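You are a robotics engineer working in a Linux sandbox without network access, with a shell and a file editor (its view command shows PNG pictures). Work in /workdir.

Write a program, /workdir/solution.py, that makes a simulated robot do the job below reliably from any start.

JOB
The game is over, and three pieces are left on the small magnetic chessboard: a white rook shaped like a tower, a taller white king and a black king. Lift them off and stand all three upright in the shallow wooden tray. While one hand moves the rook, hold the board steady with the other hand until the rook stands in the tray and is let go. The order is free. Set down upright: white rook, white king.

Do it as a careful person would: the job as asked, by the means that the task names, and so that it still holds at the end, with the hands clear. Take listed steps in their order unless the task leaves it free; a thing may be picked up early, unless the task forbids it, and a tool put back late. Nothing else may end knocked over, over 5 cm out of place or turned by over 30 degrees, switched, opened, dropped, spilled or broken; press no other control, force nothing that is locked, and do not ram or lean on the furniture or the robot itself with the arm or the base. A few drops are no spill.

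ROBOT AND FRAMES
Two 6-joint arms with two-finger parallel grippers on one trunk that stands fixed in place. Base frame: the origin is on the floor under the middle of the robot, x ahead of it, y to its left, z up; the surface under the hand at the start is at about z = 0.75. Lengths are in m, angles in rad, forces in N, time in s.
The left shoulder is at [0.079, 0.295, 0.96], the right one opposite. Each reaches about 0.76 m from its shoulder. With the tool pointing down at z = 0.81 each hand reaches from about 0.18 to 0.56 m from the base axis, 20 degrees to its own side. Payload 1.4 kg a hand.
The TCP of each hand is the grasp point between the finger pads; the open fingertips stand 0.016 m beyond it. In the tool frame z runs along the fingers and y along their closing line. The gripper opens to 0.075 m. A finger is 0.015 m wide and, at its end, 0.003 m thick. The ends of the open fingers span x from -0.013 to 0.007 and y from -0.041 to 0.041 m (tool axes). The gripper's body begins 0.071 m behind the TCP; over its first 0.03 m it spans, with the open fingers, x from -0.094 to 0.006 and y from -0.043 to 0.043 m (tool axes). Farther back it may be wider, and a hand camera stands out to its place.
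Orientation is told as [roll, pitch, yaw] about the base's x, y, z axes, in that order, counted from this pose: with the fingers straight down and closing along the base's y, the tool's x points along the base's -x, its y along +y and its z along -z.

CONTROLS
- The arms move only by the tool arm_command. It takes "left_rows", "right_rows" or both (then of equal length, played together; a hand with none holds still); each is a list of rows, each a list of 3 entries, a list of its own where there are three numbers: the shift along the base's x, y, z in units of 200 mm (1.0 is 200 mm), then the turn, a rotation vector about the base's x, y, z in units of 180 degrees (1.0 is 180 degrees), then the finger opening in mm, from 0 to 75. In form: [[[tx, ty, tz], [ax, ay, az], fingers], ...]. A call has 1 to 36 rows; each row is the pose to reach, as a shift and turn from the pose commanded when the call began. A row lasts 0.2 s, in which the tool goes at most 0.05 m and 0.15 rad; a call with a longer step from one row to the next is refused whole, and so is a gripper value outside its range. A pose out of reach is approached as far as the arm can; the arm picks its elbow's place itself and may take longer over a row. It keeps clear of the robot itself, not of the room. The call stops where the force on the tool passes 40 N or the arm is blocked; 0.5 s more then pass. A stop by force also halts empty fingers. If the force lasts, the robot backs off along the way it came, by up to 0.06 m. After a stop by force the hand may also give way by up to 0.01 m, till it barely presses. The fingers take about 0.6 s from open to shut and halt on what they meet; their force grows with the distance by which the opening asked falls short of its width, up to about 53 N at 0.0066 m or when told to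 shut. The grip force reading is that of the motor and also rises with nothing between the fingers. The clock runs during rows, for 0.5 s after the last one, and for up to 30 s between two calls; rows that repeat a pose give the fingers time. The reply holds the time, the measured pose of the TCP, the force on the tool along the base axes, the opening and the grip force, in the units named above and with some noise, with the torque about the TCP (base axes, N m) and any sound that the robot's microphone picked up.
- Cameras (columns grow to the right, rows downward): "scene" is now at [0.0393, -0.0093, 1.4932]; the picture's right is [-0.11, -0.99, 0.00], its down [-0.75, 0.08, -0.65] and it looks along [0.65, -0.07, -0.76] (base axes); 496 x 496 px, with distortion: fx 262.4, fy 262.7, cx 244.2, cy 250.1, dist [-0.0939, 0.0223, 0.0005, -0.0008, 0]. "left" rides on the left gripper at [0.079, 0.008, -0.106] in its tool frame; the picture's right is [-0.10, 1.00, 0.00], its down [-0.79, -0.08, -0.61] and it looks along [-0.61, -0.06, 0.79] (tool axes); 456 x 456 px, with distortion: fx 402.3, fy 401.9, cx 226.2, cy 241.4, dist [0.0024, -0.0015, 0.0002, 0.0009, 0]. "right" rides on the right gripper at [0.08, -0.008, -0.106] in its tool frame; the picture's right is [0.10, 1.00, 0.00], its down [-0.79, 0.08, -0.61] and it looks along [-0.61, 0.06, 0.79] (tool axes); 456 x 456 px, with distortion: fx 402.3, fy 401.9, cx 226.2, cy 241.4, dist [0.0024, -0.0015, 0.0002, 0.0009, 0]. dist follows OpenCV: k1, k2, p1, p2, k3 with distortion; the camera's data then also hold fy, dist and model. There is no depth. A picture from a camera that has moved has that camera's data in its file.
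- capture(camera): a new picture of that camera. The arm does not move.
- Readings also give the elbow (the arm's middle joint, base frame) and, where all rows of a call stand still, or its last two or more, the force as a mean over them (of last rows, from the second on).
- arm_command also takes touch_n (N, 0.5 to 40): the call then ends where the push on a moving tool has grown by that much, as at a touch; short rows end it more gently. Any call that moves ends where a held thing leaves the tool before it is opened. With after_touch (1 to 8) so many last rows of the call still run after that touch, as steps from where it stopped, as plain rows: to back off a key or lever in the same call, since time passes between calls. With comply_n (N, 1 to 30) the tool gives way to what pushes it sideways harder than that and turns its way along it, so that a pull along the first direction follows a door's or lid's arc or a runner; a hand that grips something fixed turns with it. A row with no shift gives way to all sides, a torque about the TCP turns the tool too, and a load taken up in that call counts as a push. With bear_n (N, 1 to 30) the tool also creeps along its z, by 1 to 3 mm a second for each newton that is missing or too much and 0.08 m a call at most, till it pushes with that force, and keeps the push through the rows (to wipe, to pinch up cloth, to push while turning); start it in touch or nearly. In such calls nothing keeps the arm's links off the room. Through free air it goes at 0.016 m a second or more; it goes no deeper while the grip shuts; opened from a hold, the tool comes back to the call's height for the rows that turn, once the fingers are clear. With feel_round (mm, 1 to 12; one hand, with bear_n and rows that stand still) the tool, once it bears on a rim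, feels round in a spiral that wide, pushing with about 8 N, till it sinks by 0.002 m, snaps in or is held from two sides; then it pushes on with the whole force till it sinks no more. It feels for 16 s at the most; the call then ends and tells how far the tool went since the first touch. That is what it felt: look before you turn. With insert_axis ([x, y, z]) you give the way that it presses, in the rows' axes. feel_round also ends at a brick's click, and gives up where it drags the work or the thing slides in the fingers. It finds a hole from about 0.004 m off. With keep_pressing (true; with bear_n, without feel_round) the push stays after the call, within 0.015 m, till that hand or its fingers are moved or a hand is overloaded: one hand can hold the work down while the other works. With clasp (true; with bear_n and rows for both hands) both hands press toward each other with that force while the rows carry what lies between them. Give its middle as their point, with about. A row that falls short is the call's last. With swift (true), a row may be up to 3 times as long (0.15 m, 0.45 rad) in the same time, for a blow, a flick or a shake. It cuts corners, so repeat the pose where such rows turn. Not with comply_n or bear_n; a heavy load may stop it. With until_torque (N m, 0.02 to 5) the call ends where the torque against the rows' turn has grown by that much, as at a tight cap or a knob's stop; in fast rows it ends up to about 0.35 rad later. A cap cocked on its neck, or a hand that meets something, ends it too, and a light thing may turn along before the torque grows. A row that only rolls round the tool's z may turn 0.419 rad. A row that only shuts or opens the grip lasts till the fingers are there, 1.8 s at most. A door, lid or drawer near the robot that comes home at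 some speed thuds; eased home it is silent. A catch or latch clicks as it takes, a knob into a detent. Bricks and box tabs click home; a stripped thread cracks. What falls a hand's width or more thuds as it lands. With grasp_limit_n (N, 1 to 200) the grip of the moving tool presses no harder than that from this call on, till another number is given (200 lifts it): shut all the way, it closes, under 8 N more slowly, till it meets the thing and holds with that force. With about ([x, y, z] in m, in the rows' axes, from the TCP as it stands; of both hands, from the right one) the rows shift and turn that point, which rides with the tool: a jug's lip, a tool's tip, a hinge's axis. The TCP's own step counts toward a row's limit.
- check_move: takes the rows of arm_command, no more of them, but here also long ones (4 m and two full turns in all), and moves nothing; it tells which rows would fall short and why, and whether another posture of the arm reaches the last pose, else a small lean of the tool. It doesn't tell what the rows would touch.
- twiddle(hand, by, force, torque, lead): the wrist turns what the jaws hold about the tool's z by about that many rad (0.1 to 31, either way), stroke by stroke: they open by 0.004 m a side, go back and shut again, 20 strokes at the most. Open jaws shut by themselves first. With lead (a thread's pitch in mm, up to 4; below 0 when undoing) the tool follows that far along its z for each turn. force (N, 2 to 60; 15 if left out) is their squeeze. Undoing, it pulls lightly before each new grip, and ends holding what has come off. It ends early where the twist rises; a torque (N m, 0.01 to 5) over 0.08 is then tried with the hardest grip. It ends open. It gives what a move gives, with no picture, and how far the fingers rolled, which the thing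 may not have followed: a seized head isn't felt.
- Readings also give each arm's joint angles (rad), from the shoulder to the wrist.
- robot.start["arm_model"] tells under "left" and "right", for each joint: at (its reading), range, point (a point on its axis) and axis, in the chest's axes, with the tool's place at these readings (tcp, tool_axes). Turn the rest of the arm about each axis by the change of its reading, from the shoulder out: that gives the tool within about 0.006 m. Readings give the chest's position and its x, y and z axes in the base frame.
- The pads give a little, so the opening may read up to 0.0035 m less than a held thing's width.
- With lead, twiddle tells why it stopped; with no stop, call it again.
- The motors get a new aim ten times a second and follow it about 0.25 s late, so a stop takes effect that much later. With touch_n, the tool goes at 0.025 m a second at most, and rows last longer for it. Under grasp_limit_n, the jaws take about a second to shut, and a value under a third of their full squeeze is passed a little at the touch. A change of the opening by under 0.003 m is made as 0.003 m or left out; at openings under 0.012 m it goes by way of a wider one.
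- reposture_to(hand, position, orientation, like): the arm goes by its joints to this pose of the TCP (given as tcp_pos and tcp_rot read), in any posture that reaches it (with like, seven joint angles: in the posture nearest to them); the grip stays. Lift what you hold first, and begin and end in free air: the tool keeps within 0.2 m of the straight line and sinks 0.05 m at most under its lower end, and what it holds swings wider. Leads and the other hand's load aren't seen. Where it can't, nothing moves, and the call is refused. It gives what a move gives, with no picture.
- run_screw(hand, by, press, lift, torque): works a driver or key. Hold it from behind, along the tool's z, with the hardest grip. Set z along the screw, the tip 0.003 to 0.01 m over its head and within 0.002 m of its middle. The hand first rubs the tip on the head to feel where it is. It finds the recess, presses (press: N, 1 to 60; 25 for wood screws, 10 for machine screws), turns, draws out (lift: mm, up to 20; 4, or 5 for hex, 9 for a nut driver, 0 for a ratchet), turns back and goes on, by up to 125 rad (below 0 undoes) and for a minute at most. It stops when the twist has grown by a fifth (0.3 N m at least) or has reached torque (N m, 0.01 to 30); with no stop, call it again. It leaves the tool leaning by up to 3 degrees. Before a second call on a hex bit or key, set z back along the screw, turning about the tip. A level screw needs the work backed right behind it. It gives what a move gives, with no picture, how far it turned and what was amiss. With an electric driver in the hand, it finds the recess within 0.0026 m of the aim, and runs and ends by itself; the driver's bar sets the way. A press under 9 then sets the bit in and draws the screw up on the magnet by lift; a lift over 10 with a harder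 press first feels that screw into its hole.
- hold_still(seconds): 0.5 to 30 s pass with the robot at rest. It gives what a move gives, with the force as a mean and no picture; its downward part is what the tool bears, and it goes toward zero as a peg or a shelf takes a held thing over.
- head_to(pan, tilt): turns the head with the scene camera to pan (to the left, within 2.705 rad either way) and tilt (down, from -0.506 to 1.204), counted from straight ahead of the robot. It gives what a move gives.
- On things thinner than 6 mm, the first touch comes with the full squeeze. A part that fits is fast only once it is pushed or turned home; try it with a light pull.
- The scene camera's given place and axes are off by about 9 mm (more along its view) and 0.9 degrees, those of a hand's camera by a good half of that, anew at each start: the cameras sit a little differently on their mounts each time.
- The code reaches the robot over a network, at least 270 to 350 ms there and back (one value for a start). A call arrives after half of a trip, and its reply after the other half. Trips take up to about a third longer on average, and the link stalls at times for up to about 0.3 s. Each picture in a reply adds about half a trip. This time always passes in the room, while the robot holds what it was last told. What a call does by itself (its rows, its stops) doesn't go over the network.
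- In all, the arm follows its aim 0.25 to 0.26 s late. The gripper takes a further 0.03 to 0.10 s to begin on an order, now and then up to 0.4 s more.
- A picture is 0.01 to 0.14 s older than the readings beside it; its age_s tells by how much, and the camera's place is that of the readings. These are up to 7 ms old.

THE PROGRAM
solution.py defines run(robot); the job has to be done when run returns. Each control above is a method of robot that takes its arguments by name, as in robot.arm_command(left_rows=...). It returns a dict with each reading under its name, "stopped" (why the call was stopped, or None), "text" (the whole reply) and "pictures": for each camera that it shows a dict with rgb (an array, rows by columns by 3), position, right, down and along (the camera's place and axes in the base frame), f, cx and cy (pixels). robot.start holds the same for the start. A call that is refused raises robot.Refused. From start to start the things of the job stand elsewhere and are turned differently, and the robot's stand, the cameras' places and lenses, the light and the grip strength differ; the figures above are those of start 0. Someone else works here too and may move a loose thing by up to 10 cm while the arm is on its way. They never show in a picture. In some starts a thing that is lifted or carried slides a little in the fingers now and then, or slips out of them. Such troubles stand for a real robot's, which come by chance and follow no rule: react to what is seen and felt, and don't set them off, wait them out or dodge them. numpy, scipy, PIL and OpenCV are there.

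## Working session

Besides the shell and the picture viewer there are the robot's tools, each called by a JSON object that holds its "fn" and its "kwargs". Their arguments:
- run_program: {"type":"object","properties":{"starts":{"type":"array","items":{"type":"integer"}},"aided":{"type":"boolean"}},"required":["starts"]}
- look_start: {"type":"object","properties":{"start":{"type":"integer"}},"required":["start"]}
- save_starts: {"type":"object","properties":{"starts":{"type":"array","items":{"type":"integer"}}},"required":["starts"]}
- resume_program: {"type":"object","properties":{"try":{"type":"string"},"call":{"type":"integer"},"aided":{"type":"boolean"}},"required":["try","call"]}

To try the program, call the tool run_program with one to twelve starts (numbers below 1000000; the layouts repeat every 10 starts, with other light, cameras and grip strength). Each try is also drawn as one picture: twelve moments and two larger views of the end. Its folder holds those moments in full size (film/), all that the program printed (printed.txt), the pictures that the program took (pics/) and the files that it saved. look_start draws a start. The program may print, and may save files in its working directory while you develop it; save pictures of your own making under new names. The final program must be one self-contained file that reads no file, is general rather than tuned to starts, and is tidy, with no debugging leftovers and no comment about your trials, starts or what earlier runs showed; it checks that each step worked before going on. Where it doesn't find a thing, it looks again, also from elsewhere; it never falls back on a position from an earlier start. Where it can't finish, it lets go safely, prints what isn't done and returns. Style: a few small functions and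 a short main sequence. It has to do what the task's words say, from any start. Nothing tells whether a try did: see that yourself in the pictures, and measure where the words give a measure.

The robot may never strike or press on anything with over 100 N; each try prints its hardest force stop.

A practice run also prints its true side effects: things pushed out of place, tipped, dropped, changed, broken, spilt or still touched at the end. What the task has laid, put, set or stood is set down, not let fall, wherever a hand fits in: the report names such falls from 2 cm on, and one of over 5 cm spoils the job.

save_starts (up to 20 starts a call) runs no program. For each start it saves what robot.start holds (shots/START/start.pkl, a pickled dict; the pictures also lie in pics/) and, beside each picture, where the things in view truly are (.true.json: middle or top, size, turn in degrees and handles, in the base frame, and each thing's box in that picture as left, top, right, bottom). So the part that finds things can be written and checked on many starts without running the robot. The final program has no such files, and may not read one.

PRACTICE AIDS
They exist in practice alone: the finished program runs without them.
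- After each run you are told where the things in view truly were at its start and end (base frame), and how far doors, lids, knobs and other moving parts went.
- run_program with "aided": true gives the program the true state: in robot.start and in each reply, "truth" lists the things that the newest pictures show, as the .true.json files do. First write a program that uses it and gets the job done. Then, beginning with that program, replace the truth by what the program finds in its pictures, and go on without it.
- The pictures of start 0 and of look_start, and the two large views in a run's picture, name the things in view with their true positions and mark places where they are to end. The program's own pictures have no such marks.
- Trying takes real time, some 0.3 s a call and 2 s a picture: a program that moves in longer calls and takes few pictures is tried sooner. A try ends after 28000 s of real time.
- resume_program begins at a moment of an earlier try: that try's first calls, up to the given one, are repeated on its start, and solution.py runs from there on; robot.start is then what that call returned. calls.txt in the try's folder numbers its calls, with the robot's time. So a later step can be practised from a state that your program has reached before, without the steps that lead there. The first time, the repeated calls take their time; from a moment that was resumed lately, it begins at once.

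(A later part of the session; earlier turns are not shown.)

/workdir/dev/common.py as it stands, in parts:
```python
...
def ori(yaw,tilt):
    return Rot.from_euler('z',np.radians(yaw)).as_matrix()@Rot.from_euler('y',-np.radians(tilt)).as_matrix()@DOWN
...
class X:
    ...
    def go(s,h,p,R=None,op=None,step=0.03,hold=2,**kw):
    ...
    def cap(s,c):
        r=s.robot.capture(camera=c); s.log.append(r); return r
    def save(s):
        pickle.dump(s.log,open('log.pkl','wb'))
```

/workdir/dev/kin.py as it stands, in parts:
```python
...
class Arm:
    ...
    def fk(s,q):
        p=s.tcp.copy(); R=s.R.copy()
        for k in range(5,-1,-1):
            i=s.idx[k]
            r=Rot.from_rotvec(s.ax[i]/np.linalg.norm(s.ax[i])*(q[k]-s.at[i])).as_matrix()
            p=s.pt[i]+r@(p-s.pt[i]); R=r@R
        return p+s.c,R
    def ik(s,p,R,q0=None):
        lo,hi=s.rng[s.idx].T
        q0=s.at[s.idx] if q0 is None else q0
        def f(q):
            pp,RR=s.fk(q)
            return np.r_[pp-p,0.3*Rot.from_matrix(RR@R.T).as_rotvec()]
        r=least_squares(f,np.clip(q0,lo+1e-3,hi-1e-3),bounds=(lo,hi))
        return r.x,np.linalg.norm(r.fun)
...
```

View /workdir/pics/m.png

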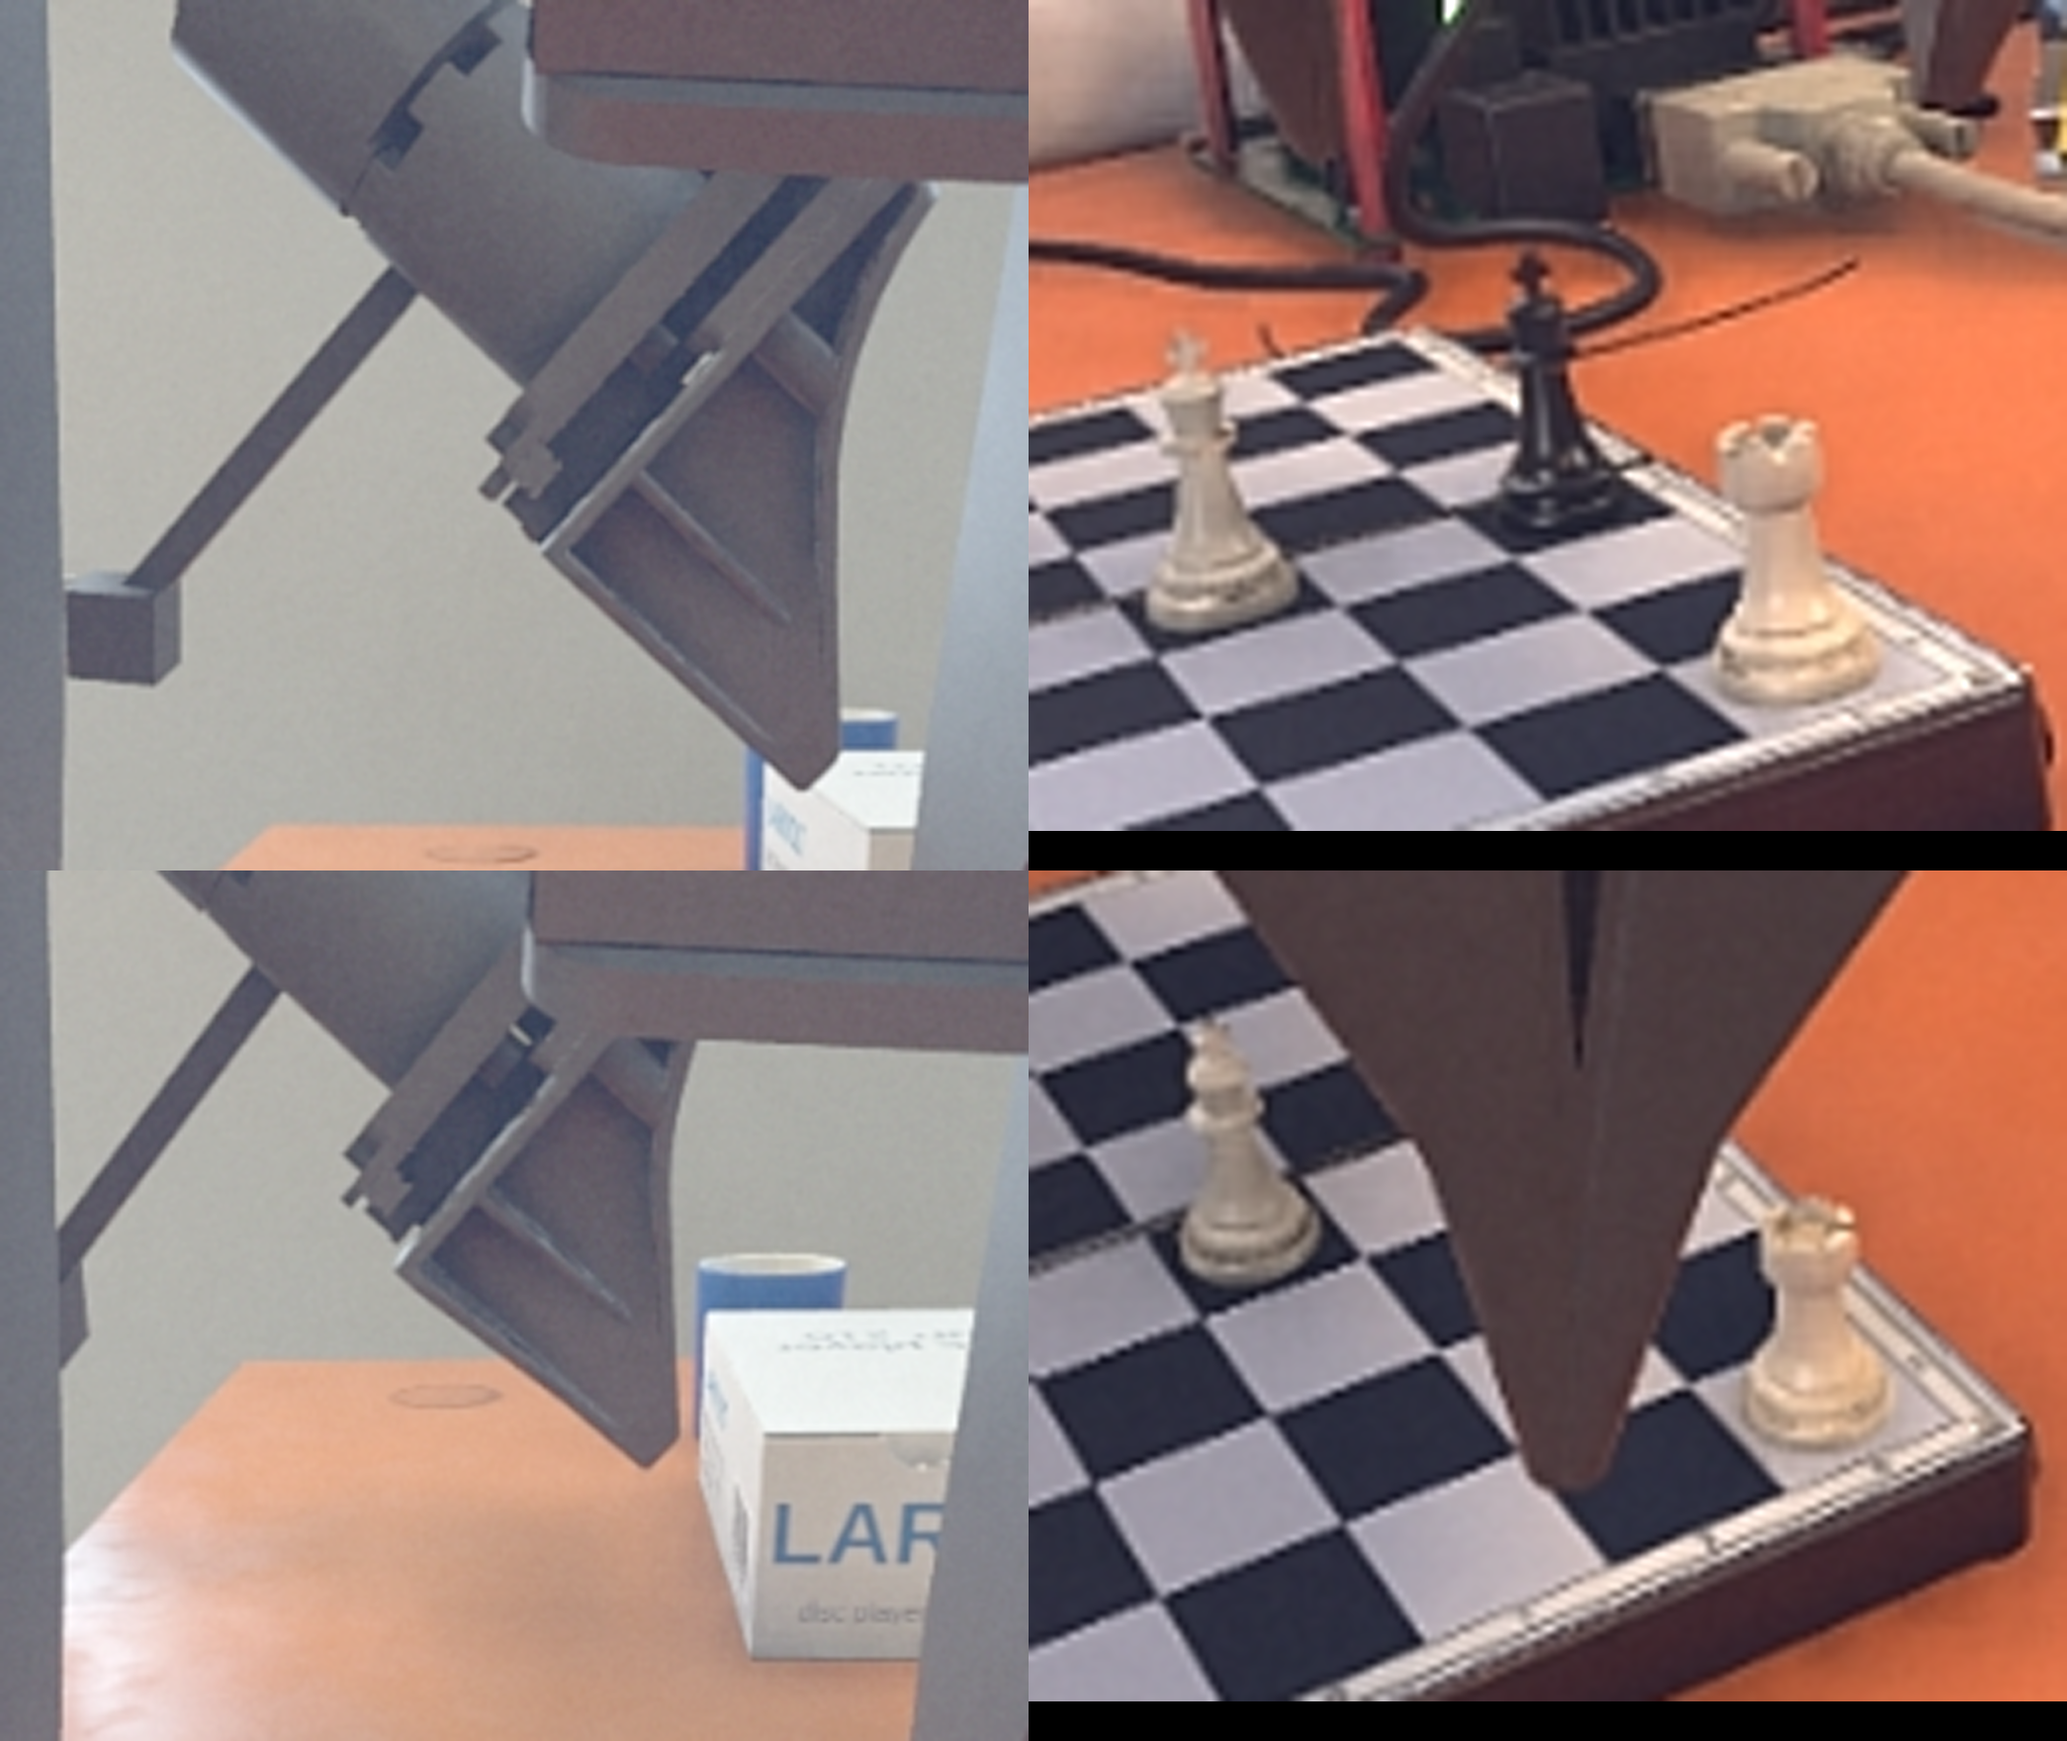

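```bash
cd /workdir; cat dev/common.py > solution.py; cat >> solution.py <<'EOF'
def run(robot):
    x=X(robot)
    x.go('right',[.30,-.30,.97]); x.go('left',[.30,.30,.97])
    robot.head_to(pan=0,tilt=0.95)
    r=x.cap('scene')
    T={t['name']:t for t in r['truth']}
    c=np.array(T['folding chessboard']['centre'])+[.034,0,.006]
    rng=np.random.default_rng(0)
    for h,sy in [('right',-.3),('left',.3)]:
        yaw=np.degrees(np.arctan2(c[1]-sy,c[0]-.06)); u=np.array([np.cos(np.radians(yaw)),np.sin(np.radians(yaw)),0])
        x.go(h,[.33,sy*.6,.88],ori(yaw,-10),op=75); x.cap(h)
        for op in (60,40,20,10,0):
            x.go(h,x.cmd[h][0],op=op,hold=4); x.cap(h)
        x.log.append({'mark':'views'})
        for back,up,tilt,dy in [(.22,.16,5,0),(.19,.13,10,10),(.16,.13,20,-10),(.15,.10,25,0),(.13,.08,35,5),(.12,.07,45,0),(.10,.05,50,0)]:
            x.go(h,c-back*u+[0,0,up],ori(yaw+dy,tilt),op=75 if up>.09 else 24); x.r['cmd']=x.cmd[h]; x.cap(h)
        p0,R0=x.cmd[h]
        for t in (40,45,50,55,60):
            R=ori(yaw,t); best=None
            for d in np.arange(.60,.76,.01):
                p=np.array([.06,sy,.785])+d*u
                rr=robot.check_move(**{h+'_rows':[[list((p-p0)/.2),list(Rot.from_matrix(R@R0.T).as_rotvec()/np.pi),24]]})
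                if t==45: print(round(d,3),rr['text'][:300].replace('\n',' | '))
            if t==45: print(rr.keys())
        x.log.append({'mark':'steps'})
        v=np.array([-u[1],u[0],0]); z=np.array([0,0,1.])
        for d in (u,v,z):
            for k in (1,2,3,4,3,2,1,0,-1,0):
                x.go(h,p0+d*.003*k); x.r['cmd']=x.cmd[h]; x.cap(h)
        for k in range(3):
            x.r=robot.hold_still(seconds=1); x.r['cmd']=x.cmd[h]; x.log.append(x.r); x.cap(h)
        x.go(h,p0+[0,0,.1]); x.go(h,[.30,sy,.97],ori(0,0),op=75)
    x.save()
EOF
```

```text
(no output)
```

{"fn": "run_program", "kwargs": {"starts": [1,6], "aided": true}}

```text
start 1: the program ran to its end; ended at 280 s after 362 calls; force stops 0; side effects: none; picture: runs/004_start1/film.png
truly, at the start (base frame, m): white rook middle [0.646, 0.096, 0.77], turned -98.0 degrees; folding chessboard middle [0.666, 0.15, 0.755], turned -90.0 degrees; piece tray top [0.478, -0.063, 0.754], turned -158.0 degrees; black king middle [0.692, 0.096, 0.773], turned -90.0 degrees; white king middle [0.692, 0.127, 0.773], turned -90.0 degrees; wooden piece tray middle [0.478, -0.063, 0.757], turned -158.0 degrees; clock lever middle [0.608, -0.27, 0.8], turned to 3.5 degrees (shut -4.0, open 4.0); chess clock middle [0.595, -0.27, 0.773], turned -90.0 degrees; white jack plug middle [0.665, -0.214, 0.754], turned 9.0 degrees; white serial lead middle [0.687, -0.128, 0.755]
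truly, at the end (base frame, m): white rook middle [0.646, 0.096, 0.77], turned -98.0 degrees; folding chessboard middle [0.666, 0.15, 0.755], turned -90.0 degrees; piece tray top [0.478, -0.063, 0.754], turned -158.0 degrees; black king middle [0.692, 0.096, 0.773], turned -90.0 degrees; white king middle [0.692, 0.127, 0.773], turned -90.0 degrees; clock reset key middle [0.565, -0.3, 0.767], slid to -0.0 (shut 0.0, open 0.002); clock plus one minute key middle [0.565, -0.276, 0.767], slid to -0.0 (shut 0.0, open 0.002); clock start and pause key middle [0.565, -0.252, 0.767], slid to -0.0 (shut 0.0, open 0.002); clock lever middle [0.608, -0.27, 0.8], turned to 3.5 degrees (shut -4.0, open 4.0); chess clock middle [0.595, -0.27, 0.773], turned -90.0 degrees
truly, parts that move: clock lever turns from -4 (shut) to 4 (open) degrees: 3.5 at the start, 3.5 to 3.5 on the way, 3.5 at the end; tester ping key slides from 0 (shut) to 2 (open) mm: -0 at the start, -0 to -0 on the way, -0 at the end; far chessboard half turns from 180 (shut) to 0 (open) degrees: -0 at the start, -0 to -0 on the way, -0 at the end; carton lid turns from 0 (shut) to 150 (open) degrees: -0 at the start, -0 to -0 on the way, -0 at the end; clock reset key slides from 0 (shut) to 2 (open) mm: -0 at the start, -0 to -0 on the way, -0 at the end; clock plus one minute key slides from 0 (shut) to 2 (open) mm: -0 at the start, -0 to -0 on the way, -0 at the end; clock start and pause key slides from 0 (shut) to 2 (open) mm: -0 at the start, -0 to -0 on the way, -0 at the end
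t [0.6054 0.1845 0.811 ] err mm [-4.1 -0.6 -6.8] deg [0.08 0.67 0.5 ] F [-1.6, 0.1, -0.9] op 0.024 stop None pics [] t 234.6
go left [0.6047 0.1816 0.811 ] err mm [-3.3  1.2 -6.6] deg [0.06 0.61 0.44] F [-1.0, 0.0, -1.1] op 0.024 stop None pics [] t 236.6
go left [0.604  0.1787 0.811 ] err mm [-3.1  2.  -6.3] deg [0.07 0.61 0.21] F [-1.1, 0.0, -0.1] op 0.024 stop None pics [] t 238.6
go left [0.6033 0.1757 0.811 ] err mm [-2.8  2.1 -6.1] deg [0.14 0.59 0.01] F [-1.1, 0.4, 0.5] op 0.024 stop None pics [] t 240.6
go left [0.6026 0.1728 0.811 ] err mm [-2.8  2.  -5.7] deg [ 0.21  0.58 -0.01] F [-0.2, 0.9, -1.1] op 0.024 stop None pics [] t 242.6
go left [0.602  0.1699 0.811 ] err mm [-2.5  2.3 -5.8] deg [ 0.19  0.47 -0.01] F [-0.9, 1.1, -0.3] op 0.024 stop None pics [] t 244.6
go left [0.6026 0.1728 0.811 ] err mm [-2.8  0.7 -5.6] deg [0.19 0.47 0.1 ] F [0.1, 0.7, -0.8] op 0.024 stop None pics [] t 246.6
go left [0.6026 0.1728 0.814 ] err mm [-3.3  1.1 -8.8] deg [0.24 0.69 0.1 ] F [-0.5, 0.3, -3.0] op 0.024 stop None pics [] t 248.6
go left [0.6026 0.1728 0.817 ] err mm [ -3.4   1.6 -11. ] deg [0.26 0.8  0.16] F [0.0, 0.2, -1.8] op 0.024 stop None pics [] t 250.6
go left [0.6026 0.1728 0.82  ] err mm [ -3.8   1.1 -10.8] deg [0.26 0.8  0.1 ] F [0.5, -0.4, -2.7] op 0.024 stop None pics [] t 252.6
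go left [0.6026 0.1728 0.823 ] err mm [ -3.7   1.1 -11.5] deg [0.28 0.86 0.1 ] F [0.2, 0.1, -1.8] op 0.024 stop None pics [] t 254.6
go left [0.6026 0.1728 0.82  ] err mm [-3.6  1.1 -8.5] deg [0.28 0.86 0.1 ] F [-0.8, 0.5, -1.1] op 0.024 stop None pics [] t 256.6
go left [0.6026 0.1728 0.817 ] err mm [-3.5  0.9 -5.5] deg [0.28 0.86 0.1 ] F [-0.1, -0.1, 0.0] op 0.024 stop None pics [] t 258.6
go left [0.6026 0.1728 0.814 ] err mm [-2.2  0.5 -1.5] deg [0.19 0.47 0.1 ] F [-0.2, 0.1, 0.5] op 0.024 stop None pics [] t 260.6
go left [0.6026 0.1728 0.811 ] err mm [-0.3 -0.1  3.2] deg [-0.01 -0.19  0.06] F [-0.1, 0.8, 1.6] op 0.024 stop None pics [] t 262.7
go left [0.6026 0.1728 0.808 ] err mm [ 0.6 -0.7  6.2] deg [-0.04 -0.48  0.1 ] F [-1.0, 0.6, 0.6] op 0.024 stop None pics [] t 264.7
go left [0.6026 0.1728 0.811 ] err mm [ 0.6 -0.7  3.3] deg [-0.04 -0.48  0.1 ] F [-0.7, 1.7, -0.4] op 0.024 stop None pics [] t 266.6
go left [0.6026 0.1728 0.911 ] err mm [-2.6  0.1 -9.9] deg [ 0.25  0.75 -0.01] F [-0.5, 0.7, -2.0] op 0.024 stop None pics [] t 276.5
go left [0.3  0.3  0.97] err mm [ 2.6 -2.4  1.4] deg [-0.17 -0.11 -0.  ] F [2.9, -1.0, 0.9] op 0.0752 stop None pics [] t 280.2

start 6: the program ran to its end; ended at 276 s after 362 calls; force stops 0; side effects: none; picture: runs/004_start6/film.png
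truly, at the start (base frame, m): white rook middle [0.546, 0.046, 0.77], turned -98.0 degrees; folding chessboard middle [0.566, 0.1, 0.755], turned -90.0 degrees; piece tray top [0.349, -0.046, 0.754], turned -162.0 degrees; black king middle [0.592, 0.046, 0.773], turned -90.0 degrees; white king middle [0.592, 0.077, 0.773], turned -90.0 degrees; wooden piece tray middle [0.349, -0.046, 0.757], turned -162.0 degrees; far chessboard half middle [0.635, 0.1, 0.758], turned to -0.0 degrees (shut 180.0, open 0.0); clock start and pause key middle [0.465, -0.302, 0.767], slid to -0.0 (shut 0.0, open 0.002); clock lever middle [0.508, -0.32, 0.8], turned to 3.5 degrees (shut -4.0, open 4.0); chess clock middle [0.495, -0.32, 0.773], turned -90.0 degrees; carton lid middle [0.649, 0.424, 0.833], turned to -0.0 degrees (shut 0.0, open 150.0); white serial lead middle [0.587, -0.178, 0.755]; thin wire offcut middle [0.69, 0.014, 0.75]; white carton middle [0.649, 0.43, 0.791], turned -90.0 degrees; round power plug middle [0.729, -0.004, 0.814], turned -90.0 degrees; grey serial plug middle [0.656, -0.098, 0.766], turned -47.0 degrees
truly, at the end (base frame, m): white rook middle [0.546, 0.046, 0.77], turned -98.0 degrees; folding chessboard middle [0.566, 0.1, 0.755], turned -90.0 degrees; piece tray top [0.349, -0.046, 0.754], turned -162.0 degrees; black king middle [0.592, 0.046, 0.773], turned -90.0 degrees; white king middle [0.592, 0.077, 0.773], turned -90.0 degrees; clock start and pause key middle [0.465, -0.302, 0.767], slid to -0.0 (shut 0.0, open 0.002); clock plus one minute key middle [0.465, -0.326, 0.767], slid to -0.0 (shut 0.0, open 0.002); clock reset key middle [0.465, -0.35, 0.767], slid to -0.0 (shut 0.0, open 0.002); clock lever middle [0.508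, -0.32, 0.8], turned to 3.5 degrees (shut -4.0, open 4.0); chess clock middle [0.495, -0.32, 0.773], turned -90.0 degrees; wooden piece tray middle [0.349, -0.046, 0.757], turned -162.0 degrees; white serial lead middle [0.587, -0.178, 0.755]; carton lid middle [0.649, 0.424, 0.833], turned to -0.0 degrees (shut 0.0, open 150.0); kitchen scale middle [0.555, -0.52, 0.759], turned -90.0 degrees; tester ping key middle [0.647, -0.284, 0.777], slid to -0.0 (shut 0.0, open 0.002); tester clear key middle [0.647, -0.326, 0.777], slid to -0.0 (shut 0.0, open 0.002)
truly, parts that move: far chessboard half turns from 180 (shut) to 0 (open) degrees: -0 at the start, -0 to -0 on the way, -0 at the end; clock start and pause key slides from 0 (shut) to 2 (open) mm: -0 at the start, -0 to -0 on the way, -0 at the end; clock lever turns from -4 (shut) to 4 (open) degrees: 3.5 at the start, 3.5 to 3.5 on the way, 3.5 at the end; carton lid turns from 0 (shut) to 150 (open) degrees: -0 at the start, -0 to -0 on the way, -0 at the end; clock plus one minute key slides from 0 (shut) to 2 (open) mm: -0 at the start, -0 to -0 on the way, -0 at the end; clock reset key slides from 0 (shut) to 2 (open) mm: -0 at the start, -0 to -0 on the way, -0 at the end; tester ping key slides from 0 (shut) to 2 (open) mm: -0 at the start, -0 to -0 on the way, -0 at the end; tester clear key slides from 0 (shut) to 2 (open) mm: -0 at the start, -0 to -0 on the way, -0 at the end
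146  0.811 ] err mm [-3.9  0.1 -5.7] deg [0.48 0.78 0.54] F [-0.9, -0.9, -1.6] op 0.0239 stop None pics [] t 231.2
go left [0.5094 0.1432 0.811 ] err mm [-3.2  1.9 -5.5] deg [0.46 0.72 0.43] F [0.0, 0.7, -1.6] op 0.0239 stop None pics [] t 233.2
go left [0.5083 0.1404 0.811 ] err mm [-2.7  2.9 -5.5] deg [0.45 0.67 0.26] F [0.7, 0.4, -2.1] op 0.0239 stop None pics [] t 235.2
go left [0.5073 0.1375 0.811 ] err mm [-2.7  2.4 -5.2] deg [0.48 0.66 0.07] F [-0.6, 1.0, -1.2] op 0.0239 stop None pics [] t 237.2
go left [0.5062 0.1347 0.811 ] err mm [-2.4  2.7 -5.1] deg [0.36 0.76 0.01] F [-0.9, 0.6, -2.0] op 0.0239 stop None pics [] t 239.2
go left [0.5052 0.1319 0.811 ] err mm [-2.1  2.5 -4.7] deg [ 0.23  0.63 -0.19] F [0.1, 0.6, -2.4] op 0.0239 stop None pics [] t 241.2
go left [0.5062 0.1347 0.811 ] err mm [-2.6  0.8 -4.6] deg [0.23 0.63 0.04] F [-1.2, 0.2, -1.0] op 0.0239 stop None pics [] t 243.1
go left [0.5062 0.1347 0.814 ] err mm [-3.   0.9 -7.5] deg [0.35 0.95 0.04] F [-0.3, 0.4, -3.2] op 0.0239 stop None pics [] t 245.1
go left [0.5062 0.1347 0.817 ] err mm [-2.7  0.8 -7.2] deg [0.27 0.73 0.04] F [-1.0, 0.0, -3.1] op 0.0239 stop None pics [] t 247.1
go left [0.5062 0.1347 0.82  ] err mm [-2.7  0.6 -7.4] deg [ 0.31  0.84 -0.02] F [-0.2, -1.0, -3.6] op 0.0239 stop None pics [] t 249.1
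go left [0.5062 0.1347 0.823 ] err mm [-3.1  1.1 -8.1] deg [0.35 0.95 0.04] F [-0.7, -0.1, -3.5] op 0.0239 stop None pics [] t 251.1
go left [0.5062 0.1347 0.82  ] err mm [-3.   1.1 -5.1] deg [0.31 0.84 0.04] F [-0.5, 0.3, -2.1] op 0.0239 stop None pics [] t 253.1
go left [0.5062 0.1347 0.817 ] err mm [-2.4  0.6 -1.5] deg [0.27 0.73 0.04] F [-0.8, 0.5, 0.6] op 0.0239 stop None pics [] t 255.1
go left [0.5062 0.1347 0.814 ] err mm [-0.7  0.1  2.6] deg [0.07 0.2  0.04] F [-1.7, 1.2, 0.8] op 0.0239 stop None pics [] t 257.1
go left [0.5062 0.1347 0.811 ] err mm [-0.1 -0.   3.8] deg [ 0.03  0.09 -0.02] F [-1.3, 0.6, 1.1] op 0.0239 stop None pics [] t 259.1
go left [0.5062 0.1347 0.808 ] err mm [ 0.5 -0.5  4.6] deg [-0.01 -0.02  0.04] F [-0.8, -0.1, 2.4] op 0.0239 stop None pics [] t 261.1
go left [0.5062 0.1347 0.811 ] err mm [ 0.5 -0.6  1.7] deg [-0.01 -0.02  0.04] F [-0.9, -0.1, 0.0] op 0.0239 stop None pics [] t 263.1
go left [0.5062 0.1347 0.911 ] err mm [-1.4  0.8 -7.7] deg [ 0.31  0.84 -0.02] F [-0.2, 0.3, -3.4] op 0.0239 stop None pics [] t 272.9
go left [0.3  0.3  0.97] err mm [-0.7 -1.8 -3.5] deg [-0.11  0.69  0.  ] F [0.0, 0.2, -2.0] op 0.075 stop None pics [] t 276.2
```

```bash
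cd /workdir; grep -v '^go' runs/004_start1/printed.txt | cut -c1-330 | head -40; cat > dev/fric.py <<'EOF'
import sys; sys.path.insert(0,'dev')
from kin import *
for run,st in [('004_start1',1),('004_start6',6)]:
    s=pickle.load(open(f'shots/{st}/start.pkl','rb')); log=pickle.load(open(f'runs/{run}/log.pkl','rb'))
    A={h:Arm(s,h) for h in ['left','right']}
    prev=None
    for r in log:
        if 'mark' in r: print(r)
        if 'cmd' not in r: continue
        h='right' if np.linalg.norm(np.array(r['right_tcp_pos'])-r['cmd'][0])<.05 else 'left'
        q=np.array(r[h+'_joint angles'])[[0,1,3,4,5,6]]
        qc,e=A[h].ik(*r['cmd'],q)
        p,R=A[h].fk(q)
        if st==1 or h=='right': print(st,h[0],'dcmd',None if prev is None else ((qc-prev)*1000).round(0),'q-qc',((q-qc)*1000).round(0),'fkerr',((p-r[h+'_tcp_pos'])*1000).round(1))
        prev=qc
EOF
python3 dev/fric.py
```

```text
0.6 every row is in reach
0.61 every row is in reach
0.62 every row is in reach
0.63 every row is in reach
0.64 every row is in reach
0.65 every row is in reach
0.66 every row is in reach
0.67 every row is in reach
0.68 every row is in reach
0.69 every row is in reach
0.7 every row is in reach
0.71 every row is in reach
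0.72 every row is in reach
0.73 every row is in reach
0.74 every row is in reach
0.75 every row is in reach
0.76 every row is in reach
dict_keys(['stopped', 'text', 'every row is in reach', 'truth', 'pictures'])
0.6 every row is in reach
0.61 every row is in reach
0.62 every row is in reach
0.63 every row is in reach
0.64 every row is in reach
0.65 every row is in reach
0.66 every row is in reach
0.67 every row is in reach
0.68 left hand would fall short: row 1 (row 1: the arm is stretched; short by 0.007 m and 0.0 rad; no clear posture reaches the last pose from here; it does with the tool turned by [-0.052, -0.262, 0.0] rad about the base axes)
0.69 left hand would fall short: row 1 (row 1: the arm is stretched; short by 0.016 m and 0.017 rad; no clear posture reaches the last pose from here; it does with the tool turned by [-0.122, -0.506, 0.0] rad about the base axes)
0.7 left hand would fall short: row 1 (row 1: the arm is stretched; short by 0.024 m and 0.017 rad; no clear posture reaches the last pose from here; it does with the tool turned by [-0.122, -0.506, 0.0] rad about the base axes)
0.71 left hand would fall short: row 1 (row 1: the arm is stretched; short by 0.033 m and 0.017 rad; no clear posture reaches the last pose from here; it does with the tool turned by [-0.122, -0.506, 0.0] rad about the base axes)
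0.72 left hand would fall short: row 1 (row 1: the arm is stretched; short by 0.042 m and 0.017 rad; no clear posture reaches the last pose from here)
0.73 left hand would fall short: row 1 (row 1: the arm is stretched; short by 0.052 m and 0.017 rad; no clear posture reaches the last pose from here)
0.74 left hand would fall short: row 1 (row 1: the arm is stretched; short by 0.063 m and 0.017 rad; no clear posture reaches the last pose from here)
0.75 left hand would fall short: row 1 (row 1: the arm is stretched; short by 0.071 m and 0.035 rad; no clear posture reaches the last pose from here)
0.76 left hand would fall short: row 1 (row 1: the arm is stretched; short by 0.08 m and 0.035 rad; no clear posture reaches the last pose from here)
dict_keys(['stopped', 'text', 'left hand would fall short', 'truth', 'pictures'])
{'mark': 'views'}
1 l dcmd None q-qc [ -497. -1102.  1469.  -251.   -76. -1112.] fkerr [ 0.1 -0.2  0.3]
1 l dcmd [ -26.  101. -102.    0.   90.  140.] q-qc [ -472. -1203.  1571.  -251.  -166. -1253.] fkerr [ 0.1 -0.2  0.3]
1 l dcmd [  -0.    1.   -2. -148.  107. -383.] q-qc [ -471. -1203.  1575.  -103.  -273.  -870.] fkerr [-0.4 -0.2 -0.2]
1 l dcmd [ 10.  59.  -0. -37. 112. 172.] q-qc [ -481. -1262.  1575.   -66.  -384. -1042.] fkerr [-0.3 -0.2 -0.1]
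1 l dcmd [ 18.  53.  -0. -78. 179.  73.] q-qc [ -500. -1315.  1575.    13.  -563. -1115.] fkerr [-0.3 -0.2 -0.1]
1 l dcmd [  25. -194.  483. -415.  133. -126.] q-qc [ -527. -1121.  1092.   428.  -696.  -989.] fkerr [-0.2  0.2 -0. ]
1 l dcmd [ -12.   14.   95. -186.   66.  -60.] q-qc [ -515. -1134.   996.   614.  -762.  -929.] fkerr [-0.2  0.3 -0. ]
{'mark': 'steps'}
1 l dcmd [ -5.   7. -14.   3.  -2.  -6.] q-qc [ -508. -1142.  1013.   611.  -760.  -923.] fkerr [-0.4  0.1  0.1]
1 l dcmd [ -5.   8. -15.   3.  -2.  -6.] q-qc [ -503. -1147.  1027.   609.  -758.  -917.] fkerr [-0.4  0.1 -0.3]
1 l dcmd [ -5.   8. -15.   3.  -2.  -6.] q-qc [ -498. -1155.  1042.   605.  -755.  -911.] fkerr [-0.4  0.1 -0.3]
1 l dcmd [ -5.   8. -16.   4.  -2.  -6.] q-qc [ -493. -1164.  1058.   602.  -753.  -905.] fkerr [-0.4  0.1 -0.3]
1 l dcmd [ 5. -8. 16. -4.  2.  6.] q-qc [ -498. -1155.  1042.   605.  -755.  -911.] fkerr [-0.4  0.1 -0.2]
1 l dcmd [ 5. -8. 15. -3.  2.  6.] q-qc [ -503. -1147.  1027.   609.  -758.  -917.] fkerr [-0.4  0.1 -0.2]
1 l dcmd [ 5. -8. 15. -3.  2.  6.] q-qc [ -508. -1140.  1013.   611.  -760.  -923.] fkerr [-0.4  0.1 -0.2]
1 l dcmd [ 5. -7. 14. -3.  2.  6.] q-qc [ -513. -1132.   998.   614.  -762.  -929.] fkerr [-0.4  0.1 -0.2]
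1 l dcmd [ 5. -7. 13. -2.  2.  6.] q-qc [ -518. -1125.   985.   616.  -764.  -935.] fkerr [-0.4  0.1 -0.1]
1 l dcmd [ -5.   7. -13.   2.  -2.  -6.] q-qc [ -513. -1132.   998.   614.  -762.  -929.] fkerr [-0.4  0.1 -0.1]
1 l dcmd [ -2. -19.  37. -21.  -1.  -3.] q-qc [ -511. -1114.   961.   632.  -761.  -926.] fkerr [ 0.1  0.1 -0.2]
1 l dcmd [ -2. -18.  35. -19.  -1.  -3.] q-qc [ -508. -1096.   926.   652.  -760.  -923.] fkerr [ 0.1  0.1 -0.2]
1 l dcmd [ -2. -17.  33. -19.  -1.  -3.] q-qc [ -506. -1079.   893.   671.  -759.  -920.] fkerr [ 0.1  0.1 -0.1]
1 l dcmd [ -2. -16.  32. -18.  -1.  -3.] q-qc [ -503. -1063.   861.   688.  -760.  -917.] fkerr [ 0.1 -0.2 -0.1]
1 l dcmd [  2.  16. -32.  18.   1.   3.] q-qc [ -506. -1079.   893.   671.  -761.  -920.] fkerr [ 0.1 -0.2 -0.1]
1 l dcmd [  2.  17. -33.  19.   1.   3.] q-qc [ -508. -1096.   926.   652.  -762.  -923.] fkerr [ 0.1 -0.2 -0.1]
1 l dcmd [  2.  18. -35.  19.   1.   3.] q-qc [ -511. -1114.   961.   632.  -763.  -926.] fkerr [ 0.1 -0.2 -0.1]
1 l dcmd [  2.  19. -37.  21.   1.   3.] q-qc [ -513. -1132.   998.   612.  -764.  -929.] fkerr [ 0.1 -0.1  0. ]
1 l dcmd [  2.  20. -40.  22.   1.   3.] q-qc [ -515. -1152.  1038.   590.  -765.  -932.] fkerr [ 0.1 -0.1  0. ]
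1 l dcmd [ -2. -20.  40. -22.  -1.  -3.] q-qc [ -513. -1132.   998.   612.  -764.  -929.] fkerr [ 0.1 -0.1  0. ]
1 l dcmd [-0. -4. -5.  9. -0. -0.] q-qc [ -513. -1129.  1003.   603.  -764.  -929.] fkerr [ 0.1 -0.1  0. ]
1 l dcmd [-0. -3. -5.  9. -0. -0.] q-qc [ -513. -1125.  1009.   595.  -764.  -929.] fkerr [ 0.1 -0.1  0. ]
1 l dcmd [-0. -3. -5.  9. -0. -0.] q-qc [ -513. -1122.  1014.   586.  -764.  -929.] fkerr [ 0.1 -0.1  0. ]
1 l dcmd [-0. -3. -6.  9. -0. -0.] q-qc [ -513. -1119.  1020.   577.  -764.  -929.] fkerr [ 0.1 -0.1  0.1]
1 l dcmd [ 0.  3.  6. -9.  0.  0.] q-qc [ -513. -1122.  1014.   586.  -764.  -929.] fkerr [ 0.  -0.1  0.1]
1 l dcmd [ 0.  3.  5. -9.  0.  0.] q-qc [ -513. -1125.  1009.   595.  -764.  -929.] fkerr [ 0.  -0.1  0.1]
1 l dcmd [ 0.  3.  5. -9.  0.  0.] q-qc [ -513. -1129.  1003.   603.  -764.  -929.] fkerr [ 0.  -0.1  0.1]
1 l dcmd [ 0.  4.  5. -9.  0.  0.] q-qc [ -513. -1132.   998.   612.  -764.  -929.] fkerr [ 0.  -0.1  0.1]
1 l dcmd [ 0.  4.  5. -8.  0.  0.] q-qc [ -513. -1134.   994.   620.  -764.  -929.] fkerr [ 0.  -0.1 -0.3]
1 l dcmd [-0. -4. -5.  8. -0. -0.] q-qc [ -513. -1130.   998.   612.  -764.  -929.] fkerr [-0.2 -0.2 -0.2]
1 l dcmd [0. 0. 0. 0. 0. 0.] q-qc [ -513. -1130.   998.   612.  -764.  -929.] fkerr [-0.2 -0.2 -0.2]
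1 l dcmd [0. 0. 0. 0. 0. 0.] q-qc [ -513. -1130.   998.   612.  -764.  -929.] fkerr [-0.2 -0.2 -0.2]
1 l dcmd [0. 0. 0. 0. 0. 0.] q-qc [ -513. -1130.   998.   612.  -764.  -929.] fkerr [-0.2 -0.2 -0.2]
{'mark': 'views'}
1 l dcmd [-276. -375.  116.  651. -760. -924.] q-qc [  2. -22.  21. -13.  -2.   3.] fkerr [ 0.1 -0.3  0.2]
1 l dcmd [  -5.   44.   37. -166.   29.  167.] q-qc [  2. -10.  -5.   1.  -1.  -5.] fkerr [ 0.1  0.1 -0. ]
1 l dcmd [  -0.  -62.  122. -232.  -91. -336.] q-qc [ 2.  8.  6. -2.  5.  9.] fkerr [-0.  -0.3  0.2]
1 l dcmd [   6.  -30.  190. -253.   61.  169.] q-qc [-1. 15.  0.  4. -7. -9.] fkerr [-0.4  0.2 -0.2]
1 l dcmd [  11.  -35.  203. -340.   56.   81.] q-qc [-4. 16. -3.  6. -4. -8.] fkerr [ 0.1  0.3 -0. ]
1 l dcmd [ -11.  -39.  208. -345.  -56.  -81.] q-qc [  4.  16. -10.  13.   9.   9.] fkerr [-0.1 -0.6  0.5]
1 l dcmd [   0.   81.   10. -178.   -0.    0.] q-qc [  4. -16.  -4.   6.   7.   3.] fkerr [-0.4 -0.2 -0.4]
{'mark': 'steps'}
1 l dcmd [  0.   9. -17.   8.   0.   0.] q-qc [  2. -13.  11.  -3.   7.   3.] fkerr [-0.3  0.2 -0.5]
1 l dcmd [  0.   9. -18.   8.   0.   0.] q-qc [  2. -13.  10. -12.   7.   3.] fkerr [0.3 0.3 0.6]
1 l dcmd [  0.   9. -18.   8.   0.   0.] q-qc [  4. -13.  13. -14.   7.   3.] fkerr [-0.4 -0.4 -0.4]
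1 l dcmd [  0.   9. -18.   9.   0.   0.] q-qc [  4. -13.  12. -16.   7.   3.] fkerr [-0.  -0.4  0. ]
1 l dcmd [-0. -9. 18. -9. -0. -0.] q-qc [ 2. -3. -6. -7.  7.  3.] fkerr [ 0.1  0.5 -0.2]
1 l dcmd [-0. -9. 18. -8. -0. -0.] q-qc [ 4.  4. -7.  1.  7.  3.] fkerr [-0.1 -0.5  0.4]
1 l dcmd [-0. -9. 18. -8. -0. -0.] q-qc [ 4. 13. -3.  3.  7.  3.] fkerr [-0.2 -0.7  0.2]
1 l dcmd [-0. -9. 17. -8. -0. -0.] q-qc [ 2. 17. -3.  5.  7.  3.] fkerr [ 0.1  0.1 -0. ]
1 l dcmd [-0. -9. 17. -8. -0. -0.] q-qc [ 2. 16.  0.  0.  7.  3.] fkerr [ 0.2 -0.  -0.1]
1 l dcmd [  0.   9. -17.   8.   0.   0.] q-qc [ 2.  7. 17. -8.  7.  3.] fkerr [0.5 0.3 0.1]
1 l dcmd [-7.  0. -0.  0. -5. -4.] q-qc [ 5.  7. 13. -8.  8.  7.] fkerr [0.3 0.2 0.2]
1 l dcmd [-7.  0. -0.  0. -5. -4.] q-qc [ 5.  7. 13. -8.  8.  9.] fkerr [ 0.1 -0.7  0. ]
1 l dcmd [-7.  0. -0.  0. -5. -4.] q-qc [ 4.  7. 13. -8.  8. 10.] fkerr [ 0.2 -0.2 -0.2]
1 l dcmd [-7.  0. -0.  0. -5. -4.] q-qc [ 4.  7. 12. -9.  8.  8.] fkerr [0.5 0.1 0.3]
1 l dcmd [ 7. -0.  0. -0.  5.  4.] q-qc [ 0.  7. 11. -8.  4.  6.] fkerr [ 0.1 -0.3  0.1]
1 l dcmd [ 7. -0.  0. -0.  5.  4.] q-qc [-2.  7. 11. -8. -1.  2.] fkerr [ 0.1 -0.4 -0.2]
1 l dcmd [ 7. -0.  0. -0.  5.  4.] q-qc [-2.  7. 11. -8. -2. -3.] fkerr [-0.2 -0.6 -0.4]
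1 l dcmd [ 7. -0.  0. -0.  5.  4.] q-qc [-3.  7. 11. -8. -2. -3.] fkerr [ 0.   0.3 -0.8]
1 l dcmd [ 7.  0. -0.  0.  5.  4.] q-qc [-3.  7. 11. -8. -3. -4.] fkerr [-0.4 -0.3 -0.7]
1 l dcmd [-7. -0.  0. -0. -5. -4.] q-qc [-0.  5. 10. -8.  2.  0.] fkerr [0.4 0.4 0.5]
1 l dcmd [ 0. -7. -2.  9. -0.  0.] q-qc [ -0.  12.  11. -11.   2.   0.] fkerr [-0.2  0.2 -0.2]
1 l dcmd [ 0. -7. -2.  9.  0. -0.] q-qc [ -1.  17.  11. -15.   2.   0.] fkerr [0.1 0.3 0. ]
1 l dcmd [-0. -7. -2.  9.  0. -0.] q-qc [ -0.  17.  12. -15.   2.   0.] fkerr [0.6 0.2 0. ]
1 l dcmd [-0. -7. -2.  9. -0.  0.] q-qc [ -0.  16.  12. -13.   2.   0.] fkerr [0.1 0.3 0.5]
1 l dcmd [ 0.  7.  2. -9.  0. -0.] q-qc [-0. 10. 10. -4.  2.  0.] fkerr [0.  0.3 0.5]
1 l dcmd [-0.  7.  2. -9.  0. -0.] q-qc [-0.  5.  7.  2.  2.  0.] fkerr [ 0.   0.4 -0.3]
1 l dcmd [-0.  7.  2. -9. -0. -0.] q-qc [-0. -2.  5.  4.  2.  0.] fkerr [ 0.   0.5 -0.2]
1 l dcmd [ 0.  7.  2. -9.  0.  0.] q-qc [ 2. -9.  4.  1.  2.  0.] fkerr [ 0.  -0.5 -0. ]
1 l dcmd [ 0.  7.  2. -9.  0. -0.] q-qc [  2. -14.   2.   3.   2.   0.] fkerr [ 0.1 -0.1 -0. ]
1 l dcmd [-0. -7. -2.  9. -0.  0.] q-qc [ 2. -7.  4. -4.  2.  0.] fkerr [-0.2 -0.  -0.4]
1 l dcmd [0. 0. 0. 0. 0. 0.] q-qc [ 2. -7.  4. -4.  2.  0.] fkerr [-0.2 -0.  -0.3]
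1 l dcmd [0. 0. 0. 0. 0. 0.] q-qc [ 2. -7.  4. -4.  2.  0.] fkerr [-0.2 -0.  -0.3]
1 l dcmd [0. 0. 0. 0. 0. 0.] q-qc [ 2. -7.  4. -4.  2.  0.] fkerr [-0.1 -0.  -0.2]
{'mark': 'views'}
6 r dcmd None q-qc [ -3. -13.   7.  -2.   3.  -7.] fkerr [-0.2 -0.2 -0.3]
6 r dcmd [   5.   39.   43. -167.  -29. -167.] q-qc [ -4.  -6. -13.  16.   3.   6.] fkerr [ 0.1 -0.1  0.2]
6 r dcmd [   0.  -75.  150. -247.   91.  336.] q-qc [-4.  9.  6. -2. -7. -8.] fkerr [-0.   0.1  0.4]
6 r dcmd [  -5.  -43.  214. -264.  -61. -169.] q-qc [ 1. 12.  4.  1.  5.  7.] fkerr [-0.4  0.1  0.3]
6 r dcmd [ -11.  -45.  220. -347.  -56.  -80.] q-qc [ 3. 14.  0.  2.  2.  3.] fkerr [-0.2 -0.5 -0.2]
6 r dcmd [  11.  -46.  219. -350.   56.   80.] q-qc [-1. 17. -8.  8. -2. -7.] fkerr [0.1 0.1 0.5]
6 r dcmd [   0.   78.   10. -175.   -0.    0.] q-qc [ -1. -16.  -6.   7.   0.  -5.] fkerr [0.3 0.3 0.5]
{'mark': 'steps'}
6 r dcmd [  0.  10. -18.   9.   0.   0.] q-qc [ -1. -12.  11.  -1.   0.  -5.] fkerr [ 0.2 -0.5  0.2]
6 r dcmd [  0.  10. -18.   9.   0.   0.] q-qc [ -1. -12.  10.  -8.   0.  -5.] fkerr [ 0.1 -0.3  0. ]
6 r dcmd [  0.  10. -19.   9.   0.   0.] q-qc [ -1. -10.   7.  -7.   0.  -5.] fkerr [-0.1 -0.3 -0.2]
6 r dcmd [  0.  10. -19.   9.   0.   0.] q-qc [ -1. -13.   9.  -7.   0.  -5.] fkerr [ 0.1 -0.4  0.5]
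6 r dcmd [ -0. -10.  19.  -9.  -0.  -0.] q-qc [-1. -3. -5. -0.  0. -5.] fkerr [ 0.6 -0.3  0.6]
6 r dcmd [ -0. -10.  19.  -9.  -0.  -0.] q-qc [ 1.  7. -5.  8.  0. -3.] fkerr [-0.8  0.2 -0.3]
6 r dcmd [ -0. -10.  18.  -9.  -0.  -0.] q-qc [-1. 16. -9. 10.  0. -3.] fkerr [ 0.3 -0.2  0.3]
6 r dcmd [ -0. -10.  18.  -9.  -0.  -0.] q-qc [-1. 18. -9. 11.  0. -3.] fkerr [ 0.1 -0.3 -0.4]
6 r dcmd [-0. -9. 18. -9. -0. -0.] q-qc [-1. 18. -8.  9.  0. -3.] fkerr [ 0.2 -0.3 -0.1]
6 r dcmd [  0.   9. -18.   9.   0.   0.] q-qc [-1.  9. 10.  0.  0. -3.] fkerr [ 0.1 -0.2 -0.1]
6 r dcmd [ 6.  0. -0.  0.  5.  4.] q-qc [-3.  9. 10.  2. -3. -6.] fkerr [-0.6 -0.2 -0.7]
6 r dcmd [ 6.  0. -0.  0.  5.  4.] q-qc [-2.  9.  7.  2. -5. -8.] fkerr [-0.6  0.3 -0.6]
6 r dcmd [ 6.  0. -0.  0.  5.  4.] q-qc [-3.  8.  8.  2. -4. -7.] fkerr [-0.4 -0.4 -0.8]
6 r dcmd [ 6.  0. -0.  0.  5.  4.] q-qc [-3.  6.  8.  2. -5. -7.] fkerr [-0.5 -0.2 -0. ]
6 r dcmd [-6. -0.  0. -0. -5. -4.] q-qc [ 1.  6.  8.  2. -0. -3.] fkerr [-0.6 -0.1 -0. ]
6 r dcmd [-6. -0.  0. -0. -5. -4.] q-qc [ 4.  7.  7.  2.  2. -1.] fkerr [-0.3 -0.4 -0.2]
6 r dcmd [-6. -0.  0. -0. -5. -4.] q-qc [5. 7. 7. 2. 5. 3.] fkerr [ 0.1 -0.7 -0.3]
6 r dcmd [-6. -0.  0. -0. -5. -4.] q-qc [4. 7. 7. 0. 5. 3.] fkerr [ 0.1 -0.3 -0. ]
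6 r dcmd [-6.  0. -0.  0. -5. -4.] q-qc [4. 7. 7. 0. 5. 4.] fkerr [-0.4 -0.3 -0.3]
6 r dcmd [ 6. -0.  0. -0.  5.  4.] q-qc [-1.  7.  5.  0.  2.  0.] fkerr [ 0.5 -0.3  0.3]
6 r dcmd [ 0. -7. -2.  8.  0. -0.] q-qc [ 1. 13.  7. -4.  2.  0.] fkerr [-0.7  0.2 -0.5]
6 r dcmd [-0. -7. -2.  9. -0. -0.] q-qc [ 1. 17.  7. -5.  2.  0.] fkerr [-0.4  0.3  0. ]
6 r dcmd [-0. -6. -2.  9. -0.  0.] q-qc [-3. 14.  9. -6.  0.  0.] fkerr [-0.1 -0.4  0.1]
6 r dcmd [-0. -6. -2.  9. -0.  0.] q-qc [-1. 16.  9. -6.  2.  0.] fkerr [ 0.3 -0.4 -0.3]
6 r dcmd [ 0.  6.  2. -9.  0. -0.] q-qc [1. 9. 7. 3. 2. 0.] fkerr [-0.4  0.3 -0.4]
6 r dcmd [-0.  6.  2. -9.  0. -0.] q-qc [-1.  3.  5.  9.  2.  0.] fkerr [ 0.3 -0.3 -0.1]
6 r dcmd [-0.  7.  2. -9. -0. -0.] q-qc [ 1. -4.  3. 11.  2.  0.] fkerr [-0.1  0.1 -0.1]
6 r dcmd [ 0.  7.  2. -8.  0.  0.] q-qc [ -1. -10.   1.   7.   2.   0.] fkerr [ 0.6 -0.4  0.5]
6 r dcmd [-0.  7.  2. -8. -0.  0.] q-qc [ -1. -14.  -1.  11.   2.   0.] fkerr [ 0.3 -0.6 -0. ]
6 r dcmd [-0. -7. -2.  8. -0. -0.] q-qc [ 1. -7.  1.  2.  2.  0.] fkerr [-0.4  0.2 -0.2]
6 r dcmd [0. 0. 0. 0. 0. 0.] q-qc [ 1. -7.  1.  2.  2.  0.] fkerr [-0.4  0.2 -0.1]
6 r dcmd [0. 0. 0. 0. 0. 0.] q-qc [ 1. -7.  1.  2.  2.  0.] fkerr [-0.4  0.2 -0.1]
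6 r dcmd [0. 0. 0. 0. 0. 0.] q-qc [ 1. -7.  1.  2.  2.  0.] fkerr [-0.4  0.2 -0. ]
{'mark': 'views'}
{'mark': 'steps'}
```

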